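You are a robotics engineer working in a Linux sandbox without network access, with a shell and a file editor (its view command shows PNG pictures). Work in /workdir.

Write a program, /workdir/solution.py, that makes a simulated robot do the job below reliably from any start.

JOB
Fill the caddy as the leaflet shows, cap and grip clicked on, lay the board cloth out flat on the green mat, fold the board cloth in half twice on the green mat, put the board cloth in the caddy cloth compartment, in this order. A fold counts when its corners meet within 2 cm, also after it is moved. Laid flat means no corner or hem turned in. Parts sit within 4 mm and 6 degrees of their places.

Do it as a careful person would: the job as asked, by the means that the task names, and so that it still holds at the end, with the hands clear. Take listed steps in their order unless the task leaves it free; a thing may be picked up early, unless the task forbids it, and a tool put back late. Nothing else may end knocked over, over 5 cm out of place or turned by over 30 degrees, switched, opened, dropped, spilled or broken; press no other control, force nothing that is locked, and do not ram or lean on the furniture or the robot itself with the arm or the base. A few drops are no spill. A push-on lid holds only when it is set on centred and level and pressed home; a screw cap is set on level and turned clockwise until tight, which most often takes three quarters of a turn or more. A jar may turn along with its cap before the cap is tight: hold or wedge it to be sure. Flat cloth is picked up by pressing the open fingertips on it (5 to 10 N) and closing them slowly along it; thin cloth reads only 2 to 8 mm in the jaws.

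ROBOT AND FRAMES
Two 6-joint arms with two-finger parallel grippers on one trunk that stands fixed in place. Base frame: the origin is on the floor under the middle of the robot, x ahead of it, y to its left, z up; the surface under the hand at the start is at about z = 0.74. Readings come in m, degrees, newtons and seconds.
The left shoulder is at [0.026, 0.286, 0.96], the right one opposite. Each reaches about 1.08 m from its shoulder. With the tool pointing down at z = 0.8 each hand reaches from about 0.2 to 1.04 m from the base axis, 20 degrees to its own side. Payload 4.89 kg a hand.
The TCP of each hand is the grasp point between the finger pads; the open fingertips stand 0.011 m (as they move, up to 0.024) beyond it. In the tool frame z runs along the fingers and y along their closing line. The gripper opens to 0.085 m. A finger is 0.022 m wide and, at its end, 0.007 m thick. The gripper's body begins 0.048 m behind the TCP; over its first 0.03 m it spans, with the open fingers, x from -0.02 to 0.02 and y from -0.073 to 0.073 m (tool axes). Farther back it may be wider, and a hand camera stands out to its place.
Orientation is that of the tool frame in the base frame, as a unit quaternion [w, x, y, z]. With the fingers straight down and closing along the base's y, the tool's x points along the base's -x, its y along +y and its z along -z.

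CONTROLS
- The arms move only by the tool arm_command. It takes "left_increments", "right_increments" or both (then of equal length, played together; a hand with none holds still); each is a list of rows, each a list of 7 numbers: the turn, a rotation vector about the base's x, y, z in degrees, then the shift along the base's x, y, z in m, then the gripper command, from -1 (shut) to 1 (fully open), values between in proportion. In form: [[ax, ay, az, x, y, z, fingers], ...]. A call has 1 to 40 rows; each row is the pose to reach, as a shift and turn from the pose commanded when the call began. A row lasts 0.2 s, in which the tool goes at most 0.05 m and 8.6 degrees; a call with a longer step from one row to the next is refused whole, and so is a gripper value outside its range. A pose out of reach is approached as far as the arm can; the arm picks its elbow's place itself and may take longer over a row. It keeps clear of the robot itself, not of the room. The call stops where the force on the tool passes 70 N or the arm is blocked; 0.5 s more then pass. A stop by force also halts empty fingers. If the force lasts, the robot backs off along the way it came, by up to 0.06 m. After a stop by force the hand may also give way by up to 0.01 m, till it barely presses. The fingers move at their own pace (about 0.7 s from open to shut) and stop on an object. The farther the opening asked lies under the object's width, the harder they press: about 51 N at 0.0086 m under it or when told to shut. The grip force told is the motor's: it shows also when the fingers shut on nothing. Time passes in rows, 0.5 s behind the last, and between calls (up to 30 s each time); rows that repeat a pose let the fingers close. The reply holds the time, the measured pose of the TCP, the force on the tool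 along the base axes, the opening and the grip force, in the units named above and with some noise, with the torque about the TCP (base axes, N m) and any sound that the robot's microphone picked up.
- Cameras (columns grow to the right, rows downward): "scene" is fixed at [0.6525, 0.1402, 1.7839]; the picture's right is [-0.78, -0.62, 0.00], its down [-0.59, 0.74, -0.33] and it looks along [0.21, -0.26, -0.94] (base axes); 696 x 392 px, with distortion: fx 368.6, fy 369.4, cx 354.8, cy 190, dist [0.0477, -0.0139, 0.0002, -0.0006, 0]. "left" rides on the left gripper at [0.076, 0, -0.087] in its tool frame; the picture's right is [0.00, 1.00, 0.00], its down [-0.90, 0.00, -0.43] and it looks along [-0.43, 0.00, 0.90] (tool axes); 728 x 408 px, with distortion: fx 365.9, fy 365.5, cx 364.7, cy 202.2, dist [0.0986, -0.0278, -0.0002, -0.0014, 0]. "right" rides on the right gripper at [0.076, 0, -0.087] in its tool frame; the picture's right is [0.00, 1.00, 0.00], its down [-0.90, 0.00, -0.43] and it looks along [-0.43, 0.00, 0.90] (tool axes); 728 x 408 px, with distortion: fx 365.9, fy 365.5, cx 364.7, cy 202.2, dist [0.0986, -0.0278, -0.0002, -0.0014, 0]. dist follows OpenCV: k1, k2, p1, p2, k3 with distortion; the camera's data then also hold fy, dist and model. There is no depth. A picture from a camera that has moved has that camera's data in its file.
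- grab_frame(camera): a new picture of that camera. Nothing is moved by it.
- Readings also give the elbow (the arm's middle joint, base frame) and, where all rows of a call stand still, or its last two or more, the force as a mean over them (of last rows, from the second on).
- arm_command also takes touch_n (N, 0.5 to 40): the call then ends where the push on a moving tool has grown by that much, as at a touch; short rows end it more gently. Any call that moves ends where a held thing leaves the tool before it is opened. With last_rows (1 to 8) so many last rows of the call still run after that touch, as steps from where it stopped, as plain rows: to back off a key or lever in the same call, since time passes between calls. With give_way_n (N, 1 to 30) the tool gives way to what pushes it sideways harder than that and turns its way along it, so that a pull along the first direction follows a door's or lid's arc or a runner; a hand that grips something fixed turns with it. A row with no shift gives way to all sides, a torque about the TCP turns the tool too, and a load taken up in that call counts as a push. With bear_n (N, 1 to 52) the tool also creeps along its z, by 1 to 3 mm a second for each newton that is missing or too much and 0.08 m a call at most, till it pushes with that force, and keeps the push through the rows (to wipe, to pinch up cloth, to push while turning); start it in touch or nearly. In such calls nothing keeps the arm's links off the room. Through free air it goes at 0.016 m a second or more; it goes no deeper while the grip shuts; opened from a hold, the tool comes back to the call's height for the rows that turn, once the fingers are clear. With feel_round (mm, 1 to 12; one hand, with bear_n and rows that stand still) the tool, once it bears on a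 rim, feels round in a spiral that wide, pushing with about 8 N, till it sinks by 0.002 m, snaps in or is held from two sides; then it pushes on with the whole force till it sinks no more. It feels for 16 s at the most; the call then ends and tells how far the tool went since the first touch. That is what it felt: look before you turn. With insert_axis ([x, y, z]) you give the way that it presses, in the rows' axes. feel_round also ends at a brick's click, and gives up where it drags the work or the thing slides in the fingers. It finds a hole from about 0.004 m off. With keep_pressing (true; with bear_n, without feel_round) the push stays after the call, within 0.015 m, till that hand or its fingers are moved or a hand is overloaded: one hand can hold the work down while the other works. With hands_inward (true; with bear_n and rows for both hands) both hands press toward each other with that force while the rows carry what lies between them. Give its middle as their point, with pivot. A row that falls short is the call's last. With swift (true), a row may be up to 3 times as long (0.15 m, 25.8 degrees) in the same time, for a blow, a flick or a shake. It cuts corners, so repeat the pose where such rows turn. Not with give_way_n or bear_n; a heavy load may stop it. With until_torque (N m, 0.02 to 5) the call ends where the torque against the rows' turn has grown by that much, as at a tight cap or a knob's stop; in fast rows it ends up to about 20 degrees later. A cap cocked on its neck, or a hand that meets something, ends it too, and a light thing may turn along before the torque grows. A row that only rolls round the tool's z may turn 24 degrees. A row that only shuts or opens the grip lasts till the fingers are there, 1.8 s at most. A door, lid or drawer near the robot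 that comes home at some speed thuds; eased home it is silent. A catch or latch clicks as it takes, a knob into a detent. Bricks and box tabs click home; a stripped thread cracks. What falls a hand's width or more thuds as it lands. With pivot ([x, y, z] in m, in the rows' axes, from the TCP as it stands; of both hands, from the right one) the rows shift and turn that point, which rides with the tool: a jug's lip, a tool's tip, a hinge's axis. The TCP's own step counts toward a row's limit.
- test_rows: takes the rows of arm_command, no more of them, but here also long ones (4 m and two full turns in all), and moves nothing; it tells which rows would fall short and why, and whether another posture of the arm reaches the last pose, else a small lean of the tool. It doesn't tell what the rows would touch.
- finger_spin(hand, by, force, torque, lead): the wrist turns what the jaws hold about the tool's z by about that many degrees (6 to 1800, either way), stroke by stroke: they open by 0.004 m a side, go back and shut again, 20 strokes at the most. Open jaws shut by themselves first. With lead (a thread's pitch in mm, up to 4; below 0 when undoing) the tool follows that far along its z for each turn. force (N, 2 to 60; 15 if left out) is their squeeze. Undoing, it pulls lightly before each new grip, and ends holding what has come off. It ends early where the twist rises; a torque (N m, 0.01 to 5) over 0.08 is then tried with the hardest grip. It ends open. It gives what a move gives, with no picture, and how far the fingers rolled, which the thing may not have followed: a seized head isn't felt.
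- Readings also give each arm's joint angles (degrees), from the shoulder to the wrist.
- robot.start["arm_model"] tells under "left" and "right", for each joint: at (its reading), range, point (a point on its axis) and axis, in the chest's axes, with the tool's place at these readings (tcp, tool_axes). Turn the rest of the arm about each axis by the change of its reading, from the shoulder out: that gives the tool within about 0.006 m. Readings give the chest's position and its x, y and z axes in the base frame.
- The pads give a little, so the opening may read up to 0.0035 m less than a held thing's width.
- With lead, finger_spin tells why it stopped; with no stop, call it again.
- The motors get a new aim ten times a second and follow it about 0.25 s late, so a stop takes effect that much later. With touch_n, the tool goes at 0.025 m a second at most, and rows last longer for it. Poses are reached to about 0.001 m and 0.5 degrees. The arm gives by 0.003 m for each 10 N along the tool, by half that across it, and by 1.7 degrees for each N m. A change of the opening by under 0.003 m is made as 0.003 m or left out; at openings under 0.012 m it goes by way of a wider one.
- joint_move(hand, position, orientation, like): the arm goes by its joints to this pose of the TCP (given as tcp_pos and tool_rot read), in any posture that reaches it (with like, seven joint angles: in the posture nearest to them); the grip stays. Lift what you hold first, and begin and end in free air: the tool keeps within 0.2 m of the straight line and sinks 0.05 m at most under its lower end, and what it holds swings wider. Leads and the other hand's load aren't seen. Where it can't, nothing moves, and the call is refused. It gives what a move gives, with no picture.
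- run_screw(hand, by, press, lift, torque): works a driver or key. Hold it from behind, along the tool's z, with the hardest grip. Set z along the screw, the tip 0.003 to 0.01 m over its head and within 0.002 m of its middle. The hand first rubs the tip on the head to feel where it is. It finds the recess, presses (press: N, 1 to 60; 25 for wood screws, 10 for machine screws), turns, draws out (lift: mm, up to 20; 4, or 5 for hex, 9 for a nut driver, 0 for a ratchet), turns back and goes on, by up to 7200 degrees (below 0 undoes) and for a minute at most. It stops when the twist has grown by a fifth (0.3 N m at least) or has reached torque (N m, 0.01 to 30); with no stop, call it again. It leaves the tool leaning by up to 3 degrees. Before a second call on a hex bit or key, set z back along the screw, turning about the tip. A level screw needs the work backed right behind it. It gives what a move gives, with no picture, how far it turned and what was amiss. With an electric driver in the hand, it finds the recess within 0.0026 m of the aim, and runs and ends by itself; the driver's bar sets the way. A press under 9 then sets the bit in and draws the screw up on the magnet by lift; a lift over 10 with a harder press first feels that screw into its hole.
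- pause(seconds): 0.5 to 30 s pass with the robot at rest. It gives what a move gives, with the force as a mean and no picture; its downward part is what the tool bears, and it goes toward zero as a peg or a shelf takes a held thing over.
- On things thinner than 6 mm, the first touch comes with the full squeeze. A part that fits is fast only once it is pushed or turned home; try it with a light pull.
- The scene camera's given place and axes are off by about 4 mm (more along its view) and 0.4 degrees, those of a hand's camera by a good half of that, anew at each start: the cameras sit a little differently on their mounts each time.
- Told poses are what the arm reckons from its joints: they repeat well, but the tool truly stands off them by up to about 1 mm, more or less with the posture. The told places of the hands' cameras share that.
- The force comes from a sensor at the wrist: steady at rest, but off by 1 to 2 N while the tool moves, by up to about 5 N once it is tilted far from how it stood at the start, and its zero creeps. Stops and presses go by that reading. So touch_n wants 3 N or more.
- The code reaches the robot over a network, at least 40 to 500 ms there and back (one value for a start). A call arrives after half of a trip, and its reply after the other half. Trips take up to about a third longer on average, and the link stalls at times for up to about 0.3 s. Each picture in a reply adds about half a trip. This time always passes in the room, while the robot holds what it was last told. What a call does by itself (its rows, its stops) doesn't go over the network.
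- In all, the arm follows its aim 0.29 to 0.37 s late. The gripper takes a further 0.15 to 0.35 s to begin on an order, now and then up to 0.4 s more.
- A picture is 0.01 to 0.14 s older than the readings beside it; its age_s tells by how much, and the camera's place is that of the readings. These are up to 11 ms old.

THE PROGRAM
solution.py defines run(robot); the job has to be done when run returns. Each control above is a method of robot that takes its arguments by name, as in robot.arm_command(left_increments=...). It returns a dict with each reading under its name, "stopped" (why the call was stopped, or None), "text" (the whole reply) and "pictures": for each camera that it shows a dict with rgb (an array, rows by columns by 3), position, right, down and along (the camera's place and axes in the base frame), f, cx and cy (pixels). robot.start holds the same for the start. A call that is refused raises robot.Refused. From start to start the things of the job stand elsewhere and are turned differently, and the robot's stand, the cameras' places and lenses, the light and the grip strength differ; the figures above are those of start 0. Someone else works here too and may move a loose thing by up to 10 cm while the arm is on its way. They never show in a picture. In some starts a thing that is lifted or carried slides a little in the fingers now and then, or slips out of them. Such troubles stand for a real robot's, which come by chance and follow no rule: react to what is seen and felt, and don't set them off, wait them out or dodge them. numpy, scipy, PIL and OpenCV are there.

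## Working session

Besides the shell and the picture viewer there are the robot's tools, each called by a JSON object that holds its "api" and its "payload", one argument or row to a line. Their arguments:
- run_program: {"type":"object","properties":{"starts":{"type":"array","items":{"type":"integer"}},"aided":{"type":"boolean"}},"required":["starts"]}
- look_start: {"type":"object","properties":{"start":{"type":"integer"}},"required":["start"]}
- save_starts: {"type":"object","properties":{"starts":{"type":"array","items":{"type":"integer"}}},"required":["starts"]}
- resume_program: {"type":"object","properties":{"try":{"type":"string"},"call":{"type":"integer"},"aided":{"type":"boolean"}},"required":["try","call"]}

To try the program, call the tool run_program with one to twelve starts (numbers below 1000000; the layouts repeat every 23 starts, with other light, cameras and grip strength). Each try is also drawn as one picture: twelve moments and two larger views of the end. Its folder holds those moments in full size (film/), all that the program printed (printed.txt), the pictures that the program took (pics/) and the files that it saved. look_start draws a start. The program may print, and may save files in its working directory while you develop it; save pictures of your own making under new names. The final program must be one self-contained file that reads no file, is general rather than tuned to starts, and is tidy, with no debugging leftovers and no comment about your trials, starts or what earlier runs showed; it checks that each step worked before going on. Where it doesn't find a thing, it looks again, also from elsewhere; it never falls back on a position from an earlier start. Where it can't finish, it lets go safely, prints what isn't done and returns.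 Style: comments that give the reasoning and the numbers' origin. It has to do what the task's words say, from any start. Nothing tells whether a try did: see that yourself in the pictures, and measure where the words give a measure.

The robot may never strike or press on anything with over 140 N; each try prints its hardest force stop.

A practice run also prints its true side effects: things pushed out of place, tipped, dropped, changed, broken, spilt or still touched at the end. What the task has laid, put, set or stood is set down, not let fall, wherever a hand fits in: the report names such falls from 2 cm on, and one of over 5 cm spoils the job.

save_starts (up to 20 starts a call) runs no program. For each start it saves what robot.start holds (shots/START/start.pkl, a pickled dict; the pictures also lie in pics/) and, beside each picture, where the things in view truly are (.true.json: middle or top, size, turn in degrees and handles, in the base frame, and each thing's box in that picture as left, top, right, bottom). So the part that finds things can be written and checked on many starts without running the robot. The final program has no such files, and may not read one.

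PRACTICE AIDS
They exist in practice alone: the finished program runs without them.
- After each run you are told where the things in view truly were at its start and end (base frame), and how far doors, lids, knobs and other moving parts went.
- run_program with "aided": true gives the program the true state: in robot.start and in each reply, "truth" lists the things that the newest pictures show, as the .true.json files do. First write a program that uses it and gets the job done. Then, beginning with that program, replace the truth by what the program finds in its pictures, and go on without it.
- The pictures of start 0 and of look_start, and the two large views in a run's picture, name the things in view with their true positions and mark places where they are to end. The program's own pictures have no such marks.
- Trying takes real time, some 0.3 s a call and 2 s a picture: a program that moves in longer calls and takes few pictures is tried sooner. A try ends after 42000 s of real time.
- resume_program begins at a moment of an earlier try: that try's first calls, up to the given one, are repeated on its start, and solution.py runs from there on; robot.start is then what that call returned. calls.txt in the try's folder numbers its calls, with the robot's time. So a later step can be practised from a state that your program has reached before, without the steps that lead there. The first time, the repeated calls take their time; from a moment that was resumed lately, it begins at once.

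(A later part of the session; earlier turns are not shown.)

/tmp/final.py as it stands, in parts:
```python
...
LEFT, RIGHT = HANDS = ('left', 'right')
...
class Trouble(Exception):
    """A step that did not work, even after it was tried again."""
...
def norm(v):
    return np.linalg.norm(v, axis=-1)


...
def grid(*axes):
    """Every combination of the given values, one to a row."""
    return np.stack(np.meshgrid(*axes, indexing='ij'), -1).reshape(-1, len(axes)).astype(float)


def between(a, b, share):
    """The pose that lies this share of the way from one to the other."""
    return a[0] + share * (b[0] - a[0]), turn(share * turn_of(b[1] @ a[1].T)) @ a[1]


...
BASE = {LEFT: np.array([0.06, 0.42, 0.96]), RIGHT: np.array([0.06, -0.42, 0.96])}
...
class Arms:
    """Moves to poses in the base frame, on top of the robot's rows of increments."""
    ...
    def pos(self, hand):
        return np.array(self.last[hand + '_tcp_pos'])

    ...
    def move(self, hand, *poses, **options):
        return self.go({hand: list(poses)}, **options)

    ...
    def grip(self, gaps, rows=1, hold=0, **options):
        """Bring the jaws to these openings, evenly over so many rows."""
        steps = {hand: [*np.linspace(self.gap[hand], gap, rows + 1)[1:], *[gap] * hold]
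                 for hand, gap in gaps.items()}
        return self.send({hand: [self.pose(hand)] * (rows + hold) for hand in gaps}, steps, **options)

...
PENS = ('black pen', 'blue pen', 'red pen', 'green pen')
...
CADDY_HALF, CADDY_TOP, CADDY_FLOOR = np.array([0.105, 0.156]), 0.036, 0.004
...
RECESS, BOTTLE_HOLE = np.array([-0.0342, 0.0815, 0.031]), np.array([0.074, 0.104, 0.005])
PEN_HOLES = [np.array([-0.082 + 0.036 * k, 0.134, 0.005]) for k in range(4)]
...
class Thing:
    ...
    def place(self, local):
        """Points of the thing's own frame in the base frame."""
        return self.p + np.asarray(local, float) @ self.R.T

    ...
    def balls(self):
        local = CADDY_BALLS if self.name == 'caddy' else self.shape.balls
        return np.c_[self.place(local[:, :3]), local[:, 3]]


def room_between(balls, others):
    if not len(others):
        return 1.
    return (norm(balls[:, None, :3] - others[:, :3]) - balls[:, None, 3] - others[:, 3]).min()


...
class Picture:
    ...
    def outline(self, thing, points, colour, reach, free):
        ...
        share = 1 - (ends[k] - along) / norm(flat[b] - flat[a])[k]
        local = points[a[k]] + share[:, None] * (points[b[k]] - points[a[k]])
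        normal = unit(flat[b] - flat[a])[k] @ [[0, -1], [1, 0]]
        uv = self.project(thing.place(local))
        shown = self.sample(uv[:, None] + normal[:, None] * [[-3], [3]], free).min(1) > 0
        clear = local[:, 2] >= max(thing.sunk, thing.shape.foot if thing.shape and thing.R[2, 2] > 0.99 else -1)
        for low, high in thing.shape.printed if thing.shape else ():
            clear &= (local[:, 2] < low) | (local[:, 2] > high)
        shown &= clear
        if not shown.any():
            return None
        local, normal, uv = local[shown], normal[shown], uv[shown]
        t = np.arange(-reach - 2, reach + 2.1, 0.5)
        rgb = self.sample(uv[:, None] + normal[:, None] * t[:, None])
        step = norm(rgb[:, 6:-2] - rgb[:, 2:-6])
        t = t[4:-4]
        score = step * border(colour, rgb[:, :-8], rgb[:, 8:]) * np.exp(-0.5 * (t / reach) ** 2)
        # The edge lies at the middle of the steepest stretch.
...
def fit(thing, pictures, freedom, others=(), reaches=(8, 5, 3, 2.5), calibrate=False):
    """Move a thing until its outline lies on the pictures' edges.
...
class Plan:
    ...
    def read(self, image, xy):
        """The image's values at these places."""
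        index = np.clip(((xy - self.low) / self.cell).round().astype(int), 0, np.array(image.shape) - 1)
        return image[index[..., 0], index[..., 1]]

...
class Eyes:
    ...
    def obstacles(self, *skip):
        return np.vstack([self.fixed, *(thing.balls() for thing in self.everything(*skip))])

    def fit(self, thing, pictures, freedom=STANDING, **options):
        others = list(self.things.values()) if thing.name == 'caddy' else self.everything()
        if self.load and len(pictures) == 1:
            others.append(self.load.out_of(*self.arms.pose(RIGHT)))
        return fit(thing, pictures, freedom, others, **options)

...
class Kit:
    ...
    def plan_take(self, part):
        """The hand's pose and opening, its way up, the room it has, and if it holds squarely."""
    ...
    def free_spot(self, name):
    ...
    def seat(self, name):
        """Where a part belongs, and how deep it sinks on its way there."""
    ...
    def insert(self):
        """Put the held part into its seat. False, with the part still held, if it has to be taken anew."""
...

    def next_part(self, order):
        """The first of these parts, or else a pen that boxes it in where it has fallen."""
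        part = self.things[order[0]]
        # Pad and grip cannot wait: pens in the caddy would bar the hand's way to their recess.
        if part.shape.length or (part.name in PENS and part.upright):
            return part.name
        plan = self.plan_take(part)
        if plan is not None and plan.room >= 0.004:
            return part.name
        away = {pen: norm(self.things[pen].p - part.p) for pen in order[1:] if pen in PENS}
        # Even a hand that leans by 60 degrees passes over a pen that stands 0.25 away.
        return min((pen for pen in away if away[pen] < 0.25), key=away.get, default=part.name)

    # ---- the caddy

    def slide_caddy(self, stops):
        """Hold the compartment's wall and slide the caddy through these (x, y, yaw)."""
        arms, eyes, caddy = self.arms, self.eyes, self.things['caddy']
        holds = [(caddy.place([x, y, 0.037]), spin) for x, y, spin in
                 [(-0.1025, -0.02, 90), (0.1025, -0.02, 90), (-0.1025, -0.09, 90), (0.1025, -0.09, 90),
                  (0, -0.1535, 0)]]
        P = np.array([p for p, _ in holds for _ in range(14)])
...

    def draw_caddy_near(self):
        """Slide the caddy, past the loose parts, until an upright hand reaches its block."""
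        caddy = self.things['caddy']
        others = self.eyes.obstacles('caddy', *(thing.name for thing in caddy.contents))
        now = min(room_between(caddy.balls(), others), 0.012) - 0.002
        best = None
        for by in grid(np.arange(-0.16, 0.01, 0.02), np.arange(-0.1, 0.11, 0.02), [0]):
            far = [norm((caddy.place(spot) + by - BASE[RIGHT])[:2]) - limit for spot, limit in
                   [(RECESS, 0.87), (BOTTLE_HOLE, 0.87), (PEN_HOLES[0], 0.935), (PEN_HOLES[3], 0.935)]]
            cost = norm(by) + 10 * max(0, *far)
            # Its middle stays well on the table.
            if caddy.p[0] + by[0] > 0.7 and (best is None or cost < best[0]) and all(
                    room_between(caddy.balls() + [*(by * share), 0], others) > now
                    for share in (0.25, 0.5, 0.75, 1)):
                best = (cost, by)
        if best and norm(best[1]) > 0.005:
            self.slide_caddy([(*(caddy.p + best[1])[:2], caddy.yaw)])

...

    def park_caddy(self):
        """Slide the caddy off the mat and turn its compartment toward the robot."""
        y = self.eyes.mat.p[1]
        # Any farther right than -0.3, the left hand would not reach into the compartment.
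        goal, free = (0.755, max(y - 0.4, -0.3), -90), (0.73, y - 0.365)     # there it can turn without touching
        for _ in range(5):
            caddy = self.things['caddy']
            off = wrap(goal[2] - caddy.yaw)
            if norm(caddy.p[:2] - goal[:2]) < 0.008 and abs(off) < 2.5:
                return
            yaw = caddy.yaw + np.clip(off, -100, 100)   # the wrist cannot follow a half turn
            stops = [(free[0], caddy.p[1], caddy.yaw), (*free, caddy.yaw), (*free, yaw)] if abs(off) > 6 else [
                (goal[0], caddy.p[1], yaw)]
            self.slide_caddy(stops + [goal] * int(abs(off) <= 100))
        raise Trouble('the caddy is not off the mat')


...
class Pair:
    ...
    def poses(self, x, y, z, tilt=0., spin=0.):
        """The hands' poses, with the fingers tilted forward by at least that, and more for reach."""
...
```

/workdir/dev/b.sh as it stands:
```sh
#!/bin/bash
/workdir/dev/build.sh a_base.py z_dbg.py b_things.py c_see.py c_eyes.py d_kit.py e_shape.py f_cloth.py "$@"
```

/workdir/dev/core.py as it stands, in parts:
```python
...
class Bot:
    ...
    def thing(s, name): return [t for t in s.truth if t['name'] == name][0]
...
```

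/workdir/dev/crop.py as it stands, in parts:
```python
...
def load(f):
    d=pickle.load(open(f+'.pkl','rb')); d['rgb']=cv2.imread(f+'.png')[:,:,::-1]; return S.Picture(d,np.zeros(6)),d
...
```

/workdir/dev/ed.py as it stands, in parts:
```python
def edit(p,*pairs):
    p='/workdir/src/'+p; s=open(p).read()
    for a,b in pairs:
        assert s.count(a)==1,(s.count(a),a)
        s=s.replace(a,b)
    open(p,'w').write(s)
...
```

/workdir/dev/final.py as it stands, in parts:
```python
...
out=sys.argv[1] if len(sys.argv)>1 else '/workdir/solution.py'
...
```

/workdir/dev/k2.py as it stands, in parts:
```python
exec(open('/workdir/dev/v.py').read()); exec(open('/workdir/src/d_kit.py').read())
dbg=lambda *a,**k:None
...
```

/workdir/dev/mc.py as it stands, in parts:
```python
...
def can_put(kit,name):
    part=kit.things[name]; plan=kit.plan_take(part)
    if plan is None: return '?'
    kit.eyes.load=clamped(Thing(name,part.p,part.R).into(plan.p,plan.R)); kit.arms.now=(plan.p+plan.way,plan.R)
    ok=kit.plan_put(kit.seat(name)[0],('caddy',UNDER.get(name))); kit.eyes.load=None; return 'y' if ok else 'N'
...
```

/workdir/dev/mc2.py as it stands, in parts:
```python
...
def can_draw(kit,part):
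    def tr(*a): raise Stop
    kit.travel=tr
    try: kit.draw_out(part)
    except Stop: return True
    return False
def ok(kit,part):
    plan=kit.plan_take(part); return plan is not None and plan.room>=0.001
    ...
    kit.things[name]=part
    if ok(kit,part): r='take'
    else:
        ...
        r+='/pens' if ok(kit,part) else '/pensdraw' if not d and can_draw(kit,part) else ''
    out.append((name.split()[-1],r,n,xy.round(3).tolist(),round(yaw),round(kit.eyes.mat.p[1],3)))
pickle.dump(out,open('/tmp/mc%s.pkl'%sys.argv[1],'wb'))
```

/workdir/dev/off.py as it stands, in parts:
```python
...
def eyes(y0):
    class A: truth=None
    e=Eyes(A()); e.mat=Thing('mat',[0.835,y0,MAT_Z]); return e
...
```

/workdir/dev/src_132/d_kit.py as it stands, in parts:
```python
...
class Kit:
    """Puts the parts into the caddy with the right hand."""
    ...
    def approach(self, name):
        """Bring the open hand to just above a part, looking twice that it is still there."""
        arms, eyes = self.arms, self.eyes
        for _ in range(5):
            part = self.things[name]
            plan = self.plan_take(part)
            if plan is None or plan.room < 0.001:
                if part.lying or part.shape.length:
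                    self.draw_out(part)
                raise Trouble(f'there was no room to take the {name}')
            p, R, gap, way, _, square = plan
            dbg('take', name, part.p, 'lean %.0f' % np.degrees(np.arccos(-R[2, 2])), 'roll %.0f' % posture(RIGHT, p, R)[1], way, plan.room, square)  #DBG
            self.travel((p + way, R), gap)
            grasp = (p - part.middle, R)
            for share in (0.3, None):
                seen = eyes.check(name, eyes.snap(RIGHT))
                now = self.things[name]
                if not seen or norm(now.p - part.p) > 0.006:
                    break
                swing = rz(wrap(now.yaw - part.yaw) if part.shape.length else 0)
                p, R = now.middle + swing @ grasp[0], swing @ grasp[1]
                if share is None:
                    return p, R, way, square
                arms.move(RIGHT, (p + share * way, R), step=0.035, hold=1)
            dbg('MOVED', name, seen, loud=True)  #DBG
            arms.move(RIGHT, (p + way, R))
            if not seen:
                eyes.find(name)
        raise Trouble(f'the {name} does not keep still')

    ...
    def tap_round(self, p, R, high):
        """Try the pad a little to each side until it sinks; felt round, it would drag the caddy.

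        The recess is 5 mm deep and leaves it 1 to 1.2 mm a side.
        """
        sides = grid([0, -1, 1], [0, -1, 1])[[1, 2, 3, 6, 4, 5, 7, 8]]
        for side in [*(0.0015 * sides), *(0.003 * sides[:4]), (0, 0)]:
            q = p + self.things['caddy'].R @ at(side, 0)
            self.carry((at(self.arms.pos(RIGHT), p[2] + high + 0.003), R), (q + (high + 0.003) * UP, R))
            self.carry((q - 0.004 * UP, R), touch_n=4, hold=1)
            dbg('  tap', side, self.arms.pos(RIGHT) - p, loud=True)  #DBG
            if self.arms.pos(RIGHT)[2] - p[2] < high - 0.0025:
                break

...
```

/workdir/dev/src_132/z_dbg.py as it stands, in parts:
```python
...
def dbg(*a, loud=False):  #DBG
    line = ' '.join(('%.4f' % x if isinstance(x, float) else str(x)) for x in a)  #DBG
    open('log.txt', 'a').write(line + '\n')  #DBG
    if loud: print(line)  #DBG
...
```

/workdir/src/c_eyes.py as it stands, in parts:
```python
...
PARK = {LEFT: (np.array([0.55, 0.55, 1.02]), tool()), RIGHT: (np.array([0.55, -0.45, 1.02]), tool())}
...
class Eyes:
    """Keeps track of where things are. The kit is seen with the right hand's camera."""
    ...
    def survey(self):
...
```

View /workdir/dev/a.png

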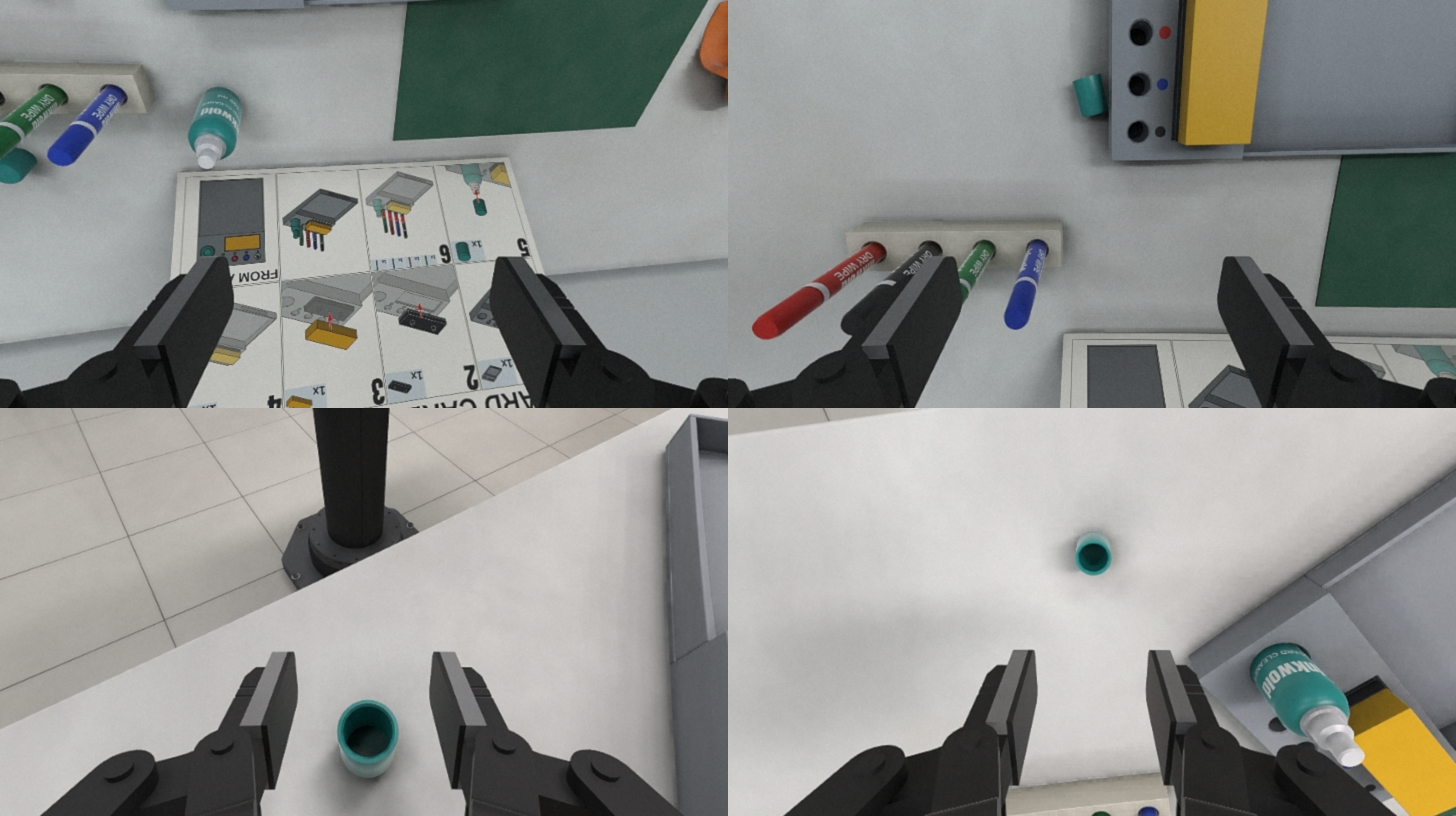

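```bash
cd /workdir; python3 - <<'E'
import sys; sys.path.insert(0,'dev')
from ed import *
edit('c_see.py', ('''        shown &= clear
''','''        if thing.R[2, 2] < -0.99:   # upside down, only the end that is now on top stands out
            clear &= local[:, 2] < 0.01
        shown &= clear
'''))
between('d_kit.py', '    def next_part(self, order):', '    # ---- the caddy', '''    def boxed_in(self, name):
        part = self.things[name]
        if name in PENS and part.upright:
            return False
        plan = self.plan_take(part)
        return plan is None or plan.room < 0.002

    def make_room(self, order):
        """Free the first of these parts where it has fallen. Returns it, or a pen that has to go first."""
        part, caddy = self.things[order[0]], self.things['caddy']
        dbg('boxed in', order[0], loud=True)  #DBG
        if 0 < (abs((part.middle - caddy.p) @ caddy.R)[:2] - CADDY_HALF).max() < 0.045 and self.draw_caddy_near(part):
            return part.name
        # Pad and grip cannot wait: pens in the caddy would bar the hand's way to their recess.
        away = {pen: norm(self.things[pen].p - part.p) for pen in order[1:] if pen in PENS and not part.shape.length}
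        # Even a hand that leans by 60 degrees passes over a pen that stands 0.25 away.
        return min((pen for pen in away if away[pen] < 0.25), key=away.get, default=part.name)

''')
between('d_kit.py', '    def draw_caddy_near(self):', '    def park_caddy', '''    def draw_caddy_near(self, fallen=None):
        """Slide the caddy, past the loose parts, until an upright hand reaches its block. True if it had to.

        Beside a `fallen` part it leaves room for the hand.
        """
        caddy = self.things['caddy']
        others = self.eyes.obstacles('caddy', *(thing.name for thing in caddy.contents))
        now = min(room_between(caddy.balls(), others), 0.012) - 0.002
        best = None
        for by in grid(np.arange(-0.16, 0.05, 0.02), np.arange(-0.1, 0.11, 0.02), [0]):
            far = [norm((caddy.place(spot) + by - BASE[RIGHT])[:2]) - limit for spot, limit in
                   [(RECESS, 0.87), (BOTTLE_HOLE, 0.87), (PEN_HOLES[0], 0.935), (PEN_HOLES[3], 0.935)]]
            cost = norm(by) + 10 * max(0, *far)
            if fallen:
                cost += 4 * max(0, 0.055 - room_between(caddy.balls() + [*by, 0], fallen.balls()))
            # Its middle stays well on the table.
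            if caddy.p[0] + by[0] > 0.7 and (best is None or cost < best[0]) and all(
                    room_between(caddy.balls() + [*(by * share), 0], others) > now
                    for share in (0.25, 0.5, 0.75, 1)):
                best = (cost, by)
        if best is None or norm(best[1]) < 0.005:
            return False
        self.slide_caddy([(*(caddy.p + best[1])[:2], caddy.yaw)])
        return True

    def fill(self):
        self.draw_caddy_near()
        order, tries = ['pad', 'grip', 'bottle', 'cap', *self.eyes.dots], Counter()     # as on the leaflet
        while order:
            name = self.make_room(order) if tries[order[0]] and self.boxed_in(order[0]) else order[0]
            tries[name] += 1
            if self.fit(name):
                order.remove(name)
            elif tries[name] == 14:     # turning a cap over takes three, and it may slip again
                raise Trouble(f'the {name} is not in its place')

''')
edit('d_kit.py',("np.degrees(np.arccos(-R[2, 2])), 'roll","np.degrees(np.arccos(min(1, -R[2, 2]))), 'roll"))
E
python3 dev/final.py /tmp/final.py; cat dev/mc.py
```

```text
unused globals ['run']
unused methods []
unused attrs set()
2416 lines; long: []
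import sys,json,glob,importlib.util,numpy as np
spec=importlib.util.spec_from_file_location('S','/tmp/final.py'); S=importlib.util.module_from_spec(spec); spec.loader.exec_module(S)
globals().update({k:v for k,v in vars(S).items() if not k.startswith('__')})
class FA:
    gap={LEFT:OPEN,RIGHT:OPEN}; now=PARK[RIGHT]
    def pose(s,h): return s.now
def world(f):
    J=json.load(open(f)); J=J['things'] if isinstance(J,dict) else J; T={t['name']:t for t in J}
    need={'pad':'eraser pad','grip':'eraser grip','bottle':'cleaner bottle','cap':'spray cap','caddy':'kit caddy'}
    if not all(v in T for v in [*need.values(),'green mat']): return None
    arms=FA(); eyes=Eyes(arms); kit=Kit(arms,eyes); m=T['green mat']; eyes.mat=Thing('mat',at(m.get('top',m.get('centre')),MAT_Z)); y=eyes.mat.p[1]
    for k,v in need.items(): eyes.things[k]=Thing(k,at(T[v]['centre'],TABLE+0.001*(k=='caddy')),rz(T[v]['yaw']))
    for k,p in enumerate(PENS): eyes.things[p]=Thing(p,[0.945,y-0.444-0.046*k,TABLE+RACK_FLOOR],sunk=RACK_TOP-0.003)
    eyes.dots=list(PENS); yy,z=grid(np.arange(y-0.42,y+0.02,0.03),np.arange(0.01,0.27,0.03)).T
    eyes.fixed=np.vstack([[[0.945,y-0.513+t,TABLE+0.015,0.019] for t in np.linspace(-0.078,0.078,13)],np.c_[1.11+0.7*z,yy,TABLE+z,np.full(len(z),0.02)]])
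    def slide(stops): c=eyes.things['caddy']; eyes.things['caddy']=c.posed(at(stops[-1],c.p[2]),rz(stops[-1][2]))
    kit.slide_caddy=slide; kit.draw_caddy_near(); return kit
def seat(kit,name):
    c=kit.things['caddy']; g=kit.seat(name)[0]; del kit.things[name]; c.contents=(*c.contents,g.into(c.p,c.R))
def can_put(kit,name):
    part=kit.things[name]; plan=kit.plan_take(part)
    if plan is None: return '?'
    kit.eyes.load=clamped(Thing(name,part.p,part.R).into(plan.p,plan.R)); kit.arms.now=(plan.p+plan.way,plan.R)
    ok=kit.plan_put(kit.seat(name)[0],('caddy',UNDER.get(name))); kit.eyes.load=None; return 'y' if ok else 'N'
FILES={}
for f in glob.glob('/workdir/shots/*/pics/*scene.true.json'):
    J=json.load(open(f)); J=J['things'] if isinstance(J,dict) else J
    if len(J)>=12: FILES[int(f.split('/')[3])%23]=f
if __name__=='__main__':
  for n,f in sorted(FILES.items()):
    res=[]
    for parked in (0,1):
        kit=world(f); yaw=kit.things['caddy'].yaw
        for p in PENS: seat(kit,p)
        if parked: c=kit.things['caddy']; kit.slide_caddy([(0.755,kit.eyes.mat.p[1]-0.2,-90)])
        s=''
        for name in ('pad','grip','bottle','cap'):
            kit.things[name]=Thing(name,kit.free_spot(name),kit.things[name].R); s+=can_put(kit,name); seat(kit,name)
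        res.append(s)
    print(n,round(yaw),*res,end=' | ',flush=True)
```

```bash
cd /workdir; python3 - <<'E'
import sys; sys.path.insert(0,'dev')
from ed import *
edit('d_kit.py', ('''        if 0 < (abs((part.middle - caddy.p) @ caddy.R)[:2] - CADDY_HALF).max() < 0.045 and self.draw_caddy_near(part):
            return part.name
''','''        outside = (abs((part.middle - caddy.p) @ caddy.R)[:2] - CADDY_HALF).max()
        with suppress(Trouble):
            if 0 < outside < 0.045 and self.draw_caddy_near(part):
                return part.name
'''))
E
python3 dev/final.py /tmp/final.py
python3 - <<'E'
s=open('/workdir/dev/mc2.py').read()
a=s.index("    if ok(kit,part): r='take'"); b=s.index("    out.append")
s=s[:a]+'''    r=''; rest=order[k:]
    for _ in range(7):
        if not kit.boxed_in(name): r+='take'; break
        before=kit.things['caddy'].p.copy(); nx=kit.make_room(rest)
        if nx!=name: seat(kit,nx); rest.remove(nx); r+='' if r.endswith('pen/') else 'pen/'
        elif norm(kit.things['caddy'].p-before)>0.001: r+='caddy/'
        else: r+='take' if ok(kit,part) else 'draw' if can_draw(kit,part) else 'STUCK'; break
    if 'caddy' in r:
        kit.things[name]=Thing(name,kit.free_spot(name)); r+='-'+can_put(kit,name)
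'''+s[b:]
open('/workdir/dev/mc3.py','w').write(s)
E
nproc; rm -f /tmp/mc[0-9]*.pkl; for i in 1 2 3 4; do OMP_NUM_THREADS=1 python3 dev/mc3.py $i 200 & done; wait; python3 - <<'E'
import pickle,glob,collections
o=sum((pickle.load(open(f,'rb')) for f in glob.glob('/tmp/mc[0-9]*.pkl')),[])
for n in ('pad','grip','bottle','cap','pen'): print(n,dict(collections.Counter(r[1] for r in o if r[0]==n)))
print([r for r in o if 'STUCK' in r[1] or r[1].endswith('N')])
E
```

```text
unused globals ['run']
unused methods []
unused attrs set()
2418 lines; long: []
2
pad {'take': 202, 'caddy/take-y': 2}
grip {'take': 199, 'caddy/take-y': 2, 'draw': 2}
bottle {'take': 161, 'pen/take': 2, 'pen/STUCK': 2}
cap {'take': 356, 'pen/draw': 15, 'pen/take': 44, 'caddy/pen/take-y': 1, 'caddy/take-y': 22, 'caddy/pen/draw-y': 1, 'pen/STUCK': 4}
pen {'take': 137, 'caddy/take-y': 20, 'pen/take': 3, 'pen/draw': 5, 'pen/STUCK': 1}
[('bottle', 'pen/STUCK', 8, [1.101, -0.403], 118, np.float64(0.058)), ('bottle', 'pen/STUCK', 8, [1.162, -0.418], 63, np.float64(0.058)), ('cap', 'pen/STUCK', 14, [0.975, -0.318], 67, np.float64(0.108)), ('cap', 'pen/STUCK', 3, [0.989, -0.397], 264, np.float64(0.208)), ('cap', 'pen/STUCK', 4, [0.975, -0.343], 90, np.float64(0.108)), ('pen', 'pen/STUCK', 7, [0.981, -0.348], 275, np.float64(0.108)), ('cap', 'pen/STUCK', 8, [1.088, -0.417], 90, np.float64(0.058))]
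```

```bash
cd /workdir; cat > src/t_drop2.py <<'E'
def run(robot):
    arms = Arms(robot); eyes = Eyes(arms); kit = Kit(arms, eyes)
    rng = np.random.default_rng(int(abs(np.sum(robot.start['pictures']['scene']['position'])) * 100000))
    todo = {str(rng.choice(['pad', 'grip'])): 0, str(rng.choice(['bottle', 'cap'])): 0, str(rng.choice(PENS)): 0}
    todo = {k: int(rng.integers(0, 2)) for k in todo}
    print(todo)
    carry = kit.carry
    def dropping(*poses, **options):
        name = eyes.load.name
        if name in todo:
            todo[name] -= 1
            if todo[name] < 0:
                del todo[name]; t = rng.uniform(0.3, 0.9); p = arms.pos(RIGHT)
                arms.move(RIGHT, (p + t * (poses[-1][0] - p), None))
                g = arms.gap[RIGHT]; arms.grip({RIGHT: g + 0.012}, hold=1); arms.grip({RIGHT: g}, hold=1)
                raise Slipped
        return carry(*poses, **options)
    kit.carry = dropping
    try:
        eyes.survey(); kit.fill()
        dbg('DONE', arms.last['time'], loud=True)
    except (Trouble, robot.Refused) as e:
        dbg('TROUBLE', e, loud=True)
    arms.move(RIGHT, PARK[RIGHT])
E
sed -i "s/dbg('  tap', side, self.arms.pos(RIGHT) - p, loud=True)/dbg('  tap', side, self.arms.pos(RIGHT) - p)/" src/d_kit.py; dev/b.sh t_drop2.py
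```

```text
2548 ../solution.py
```

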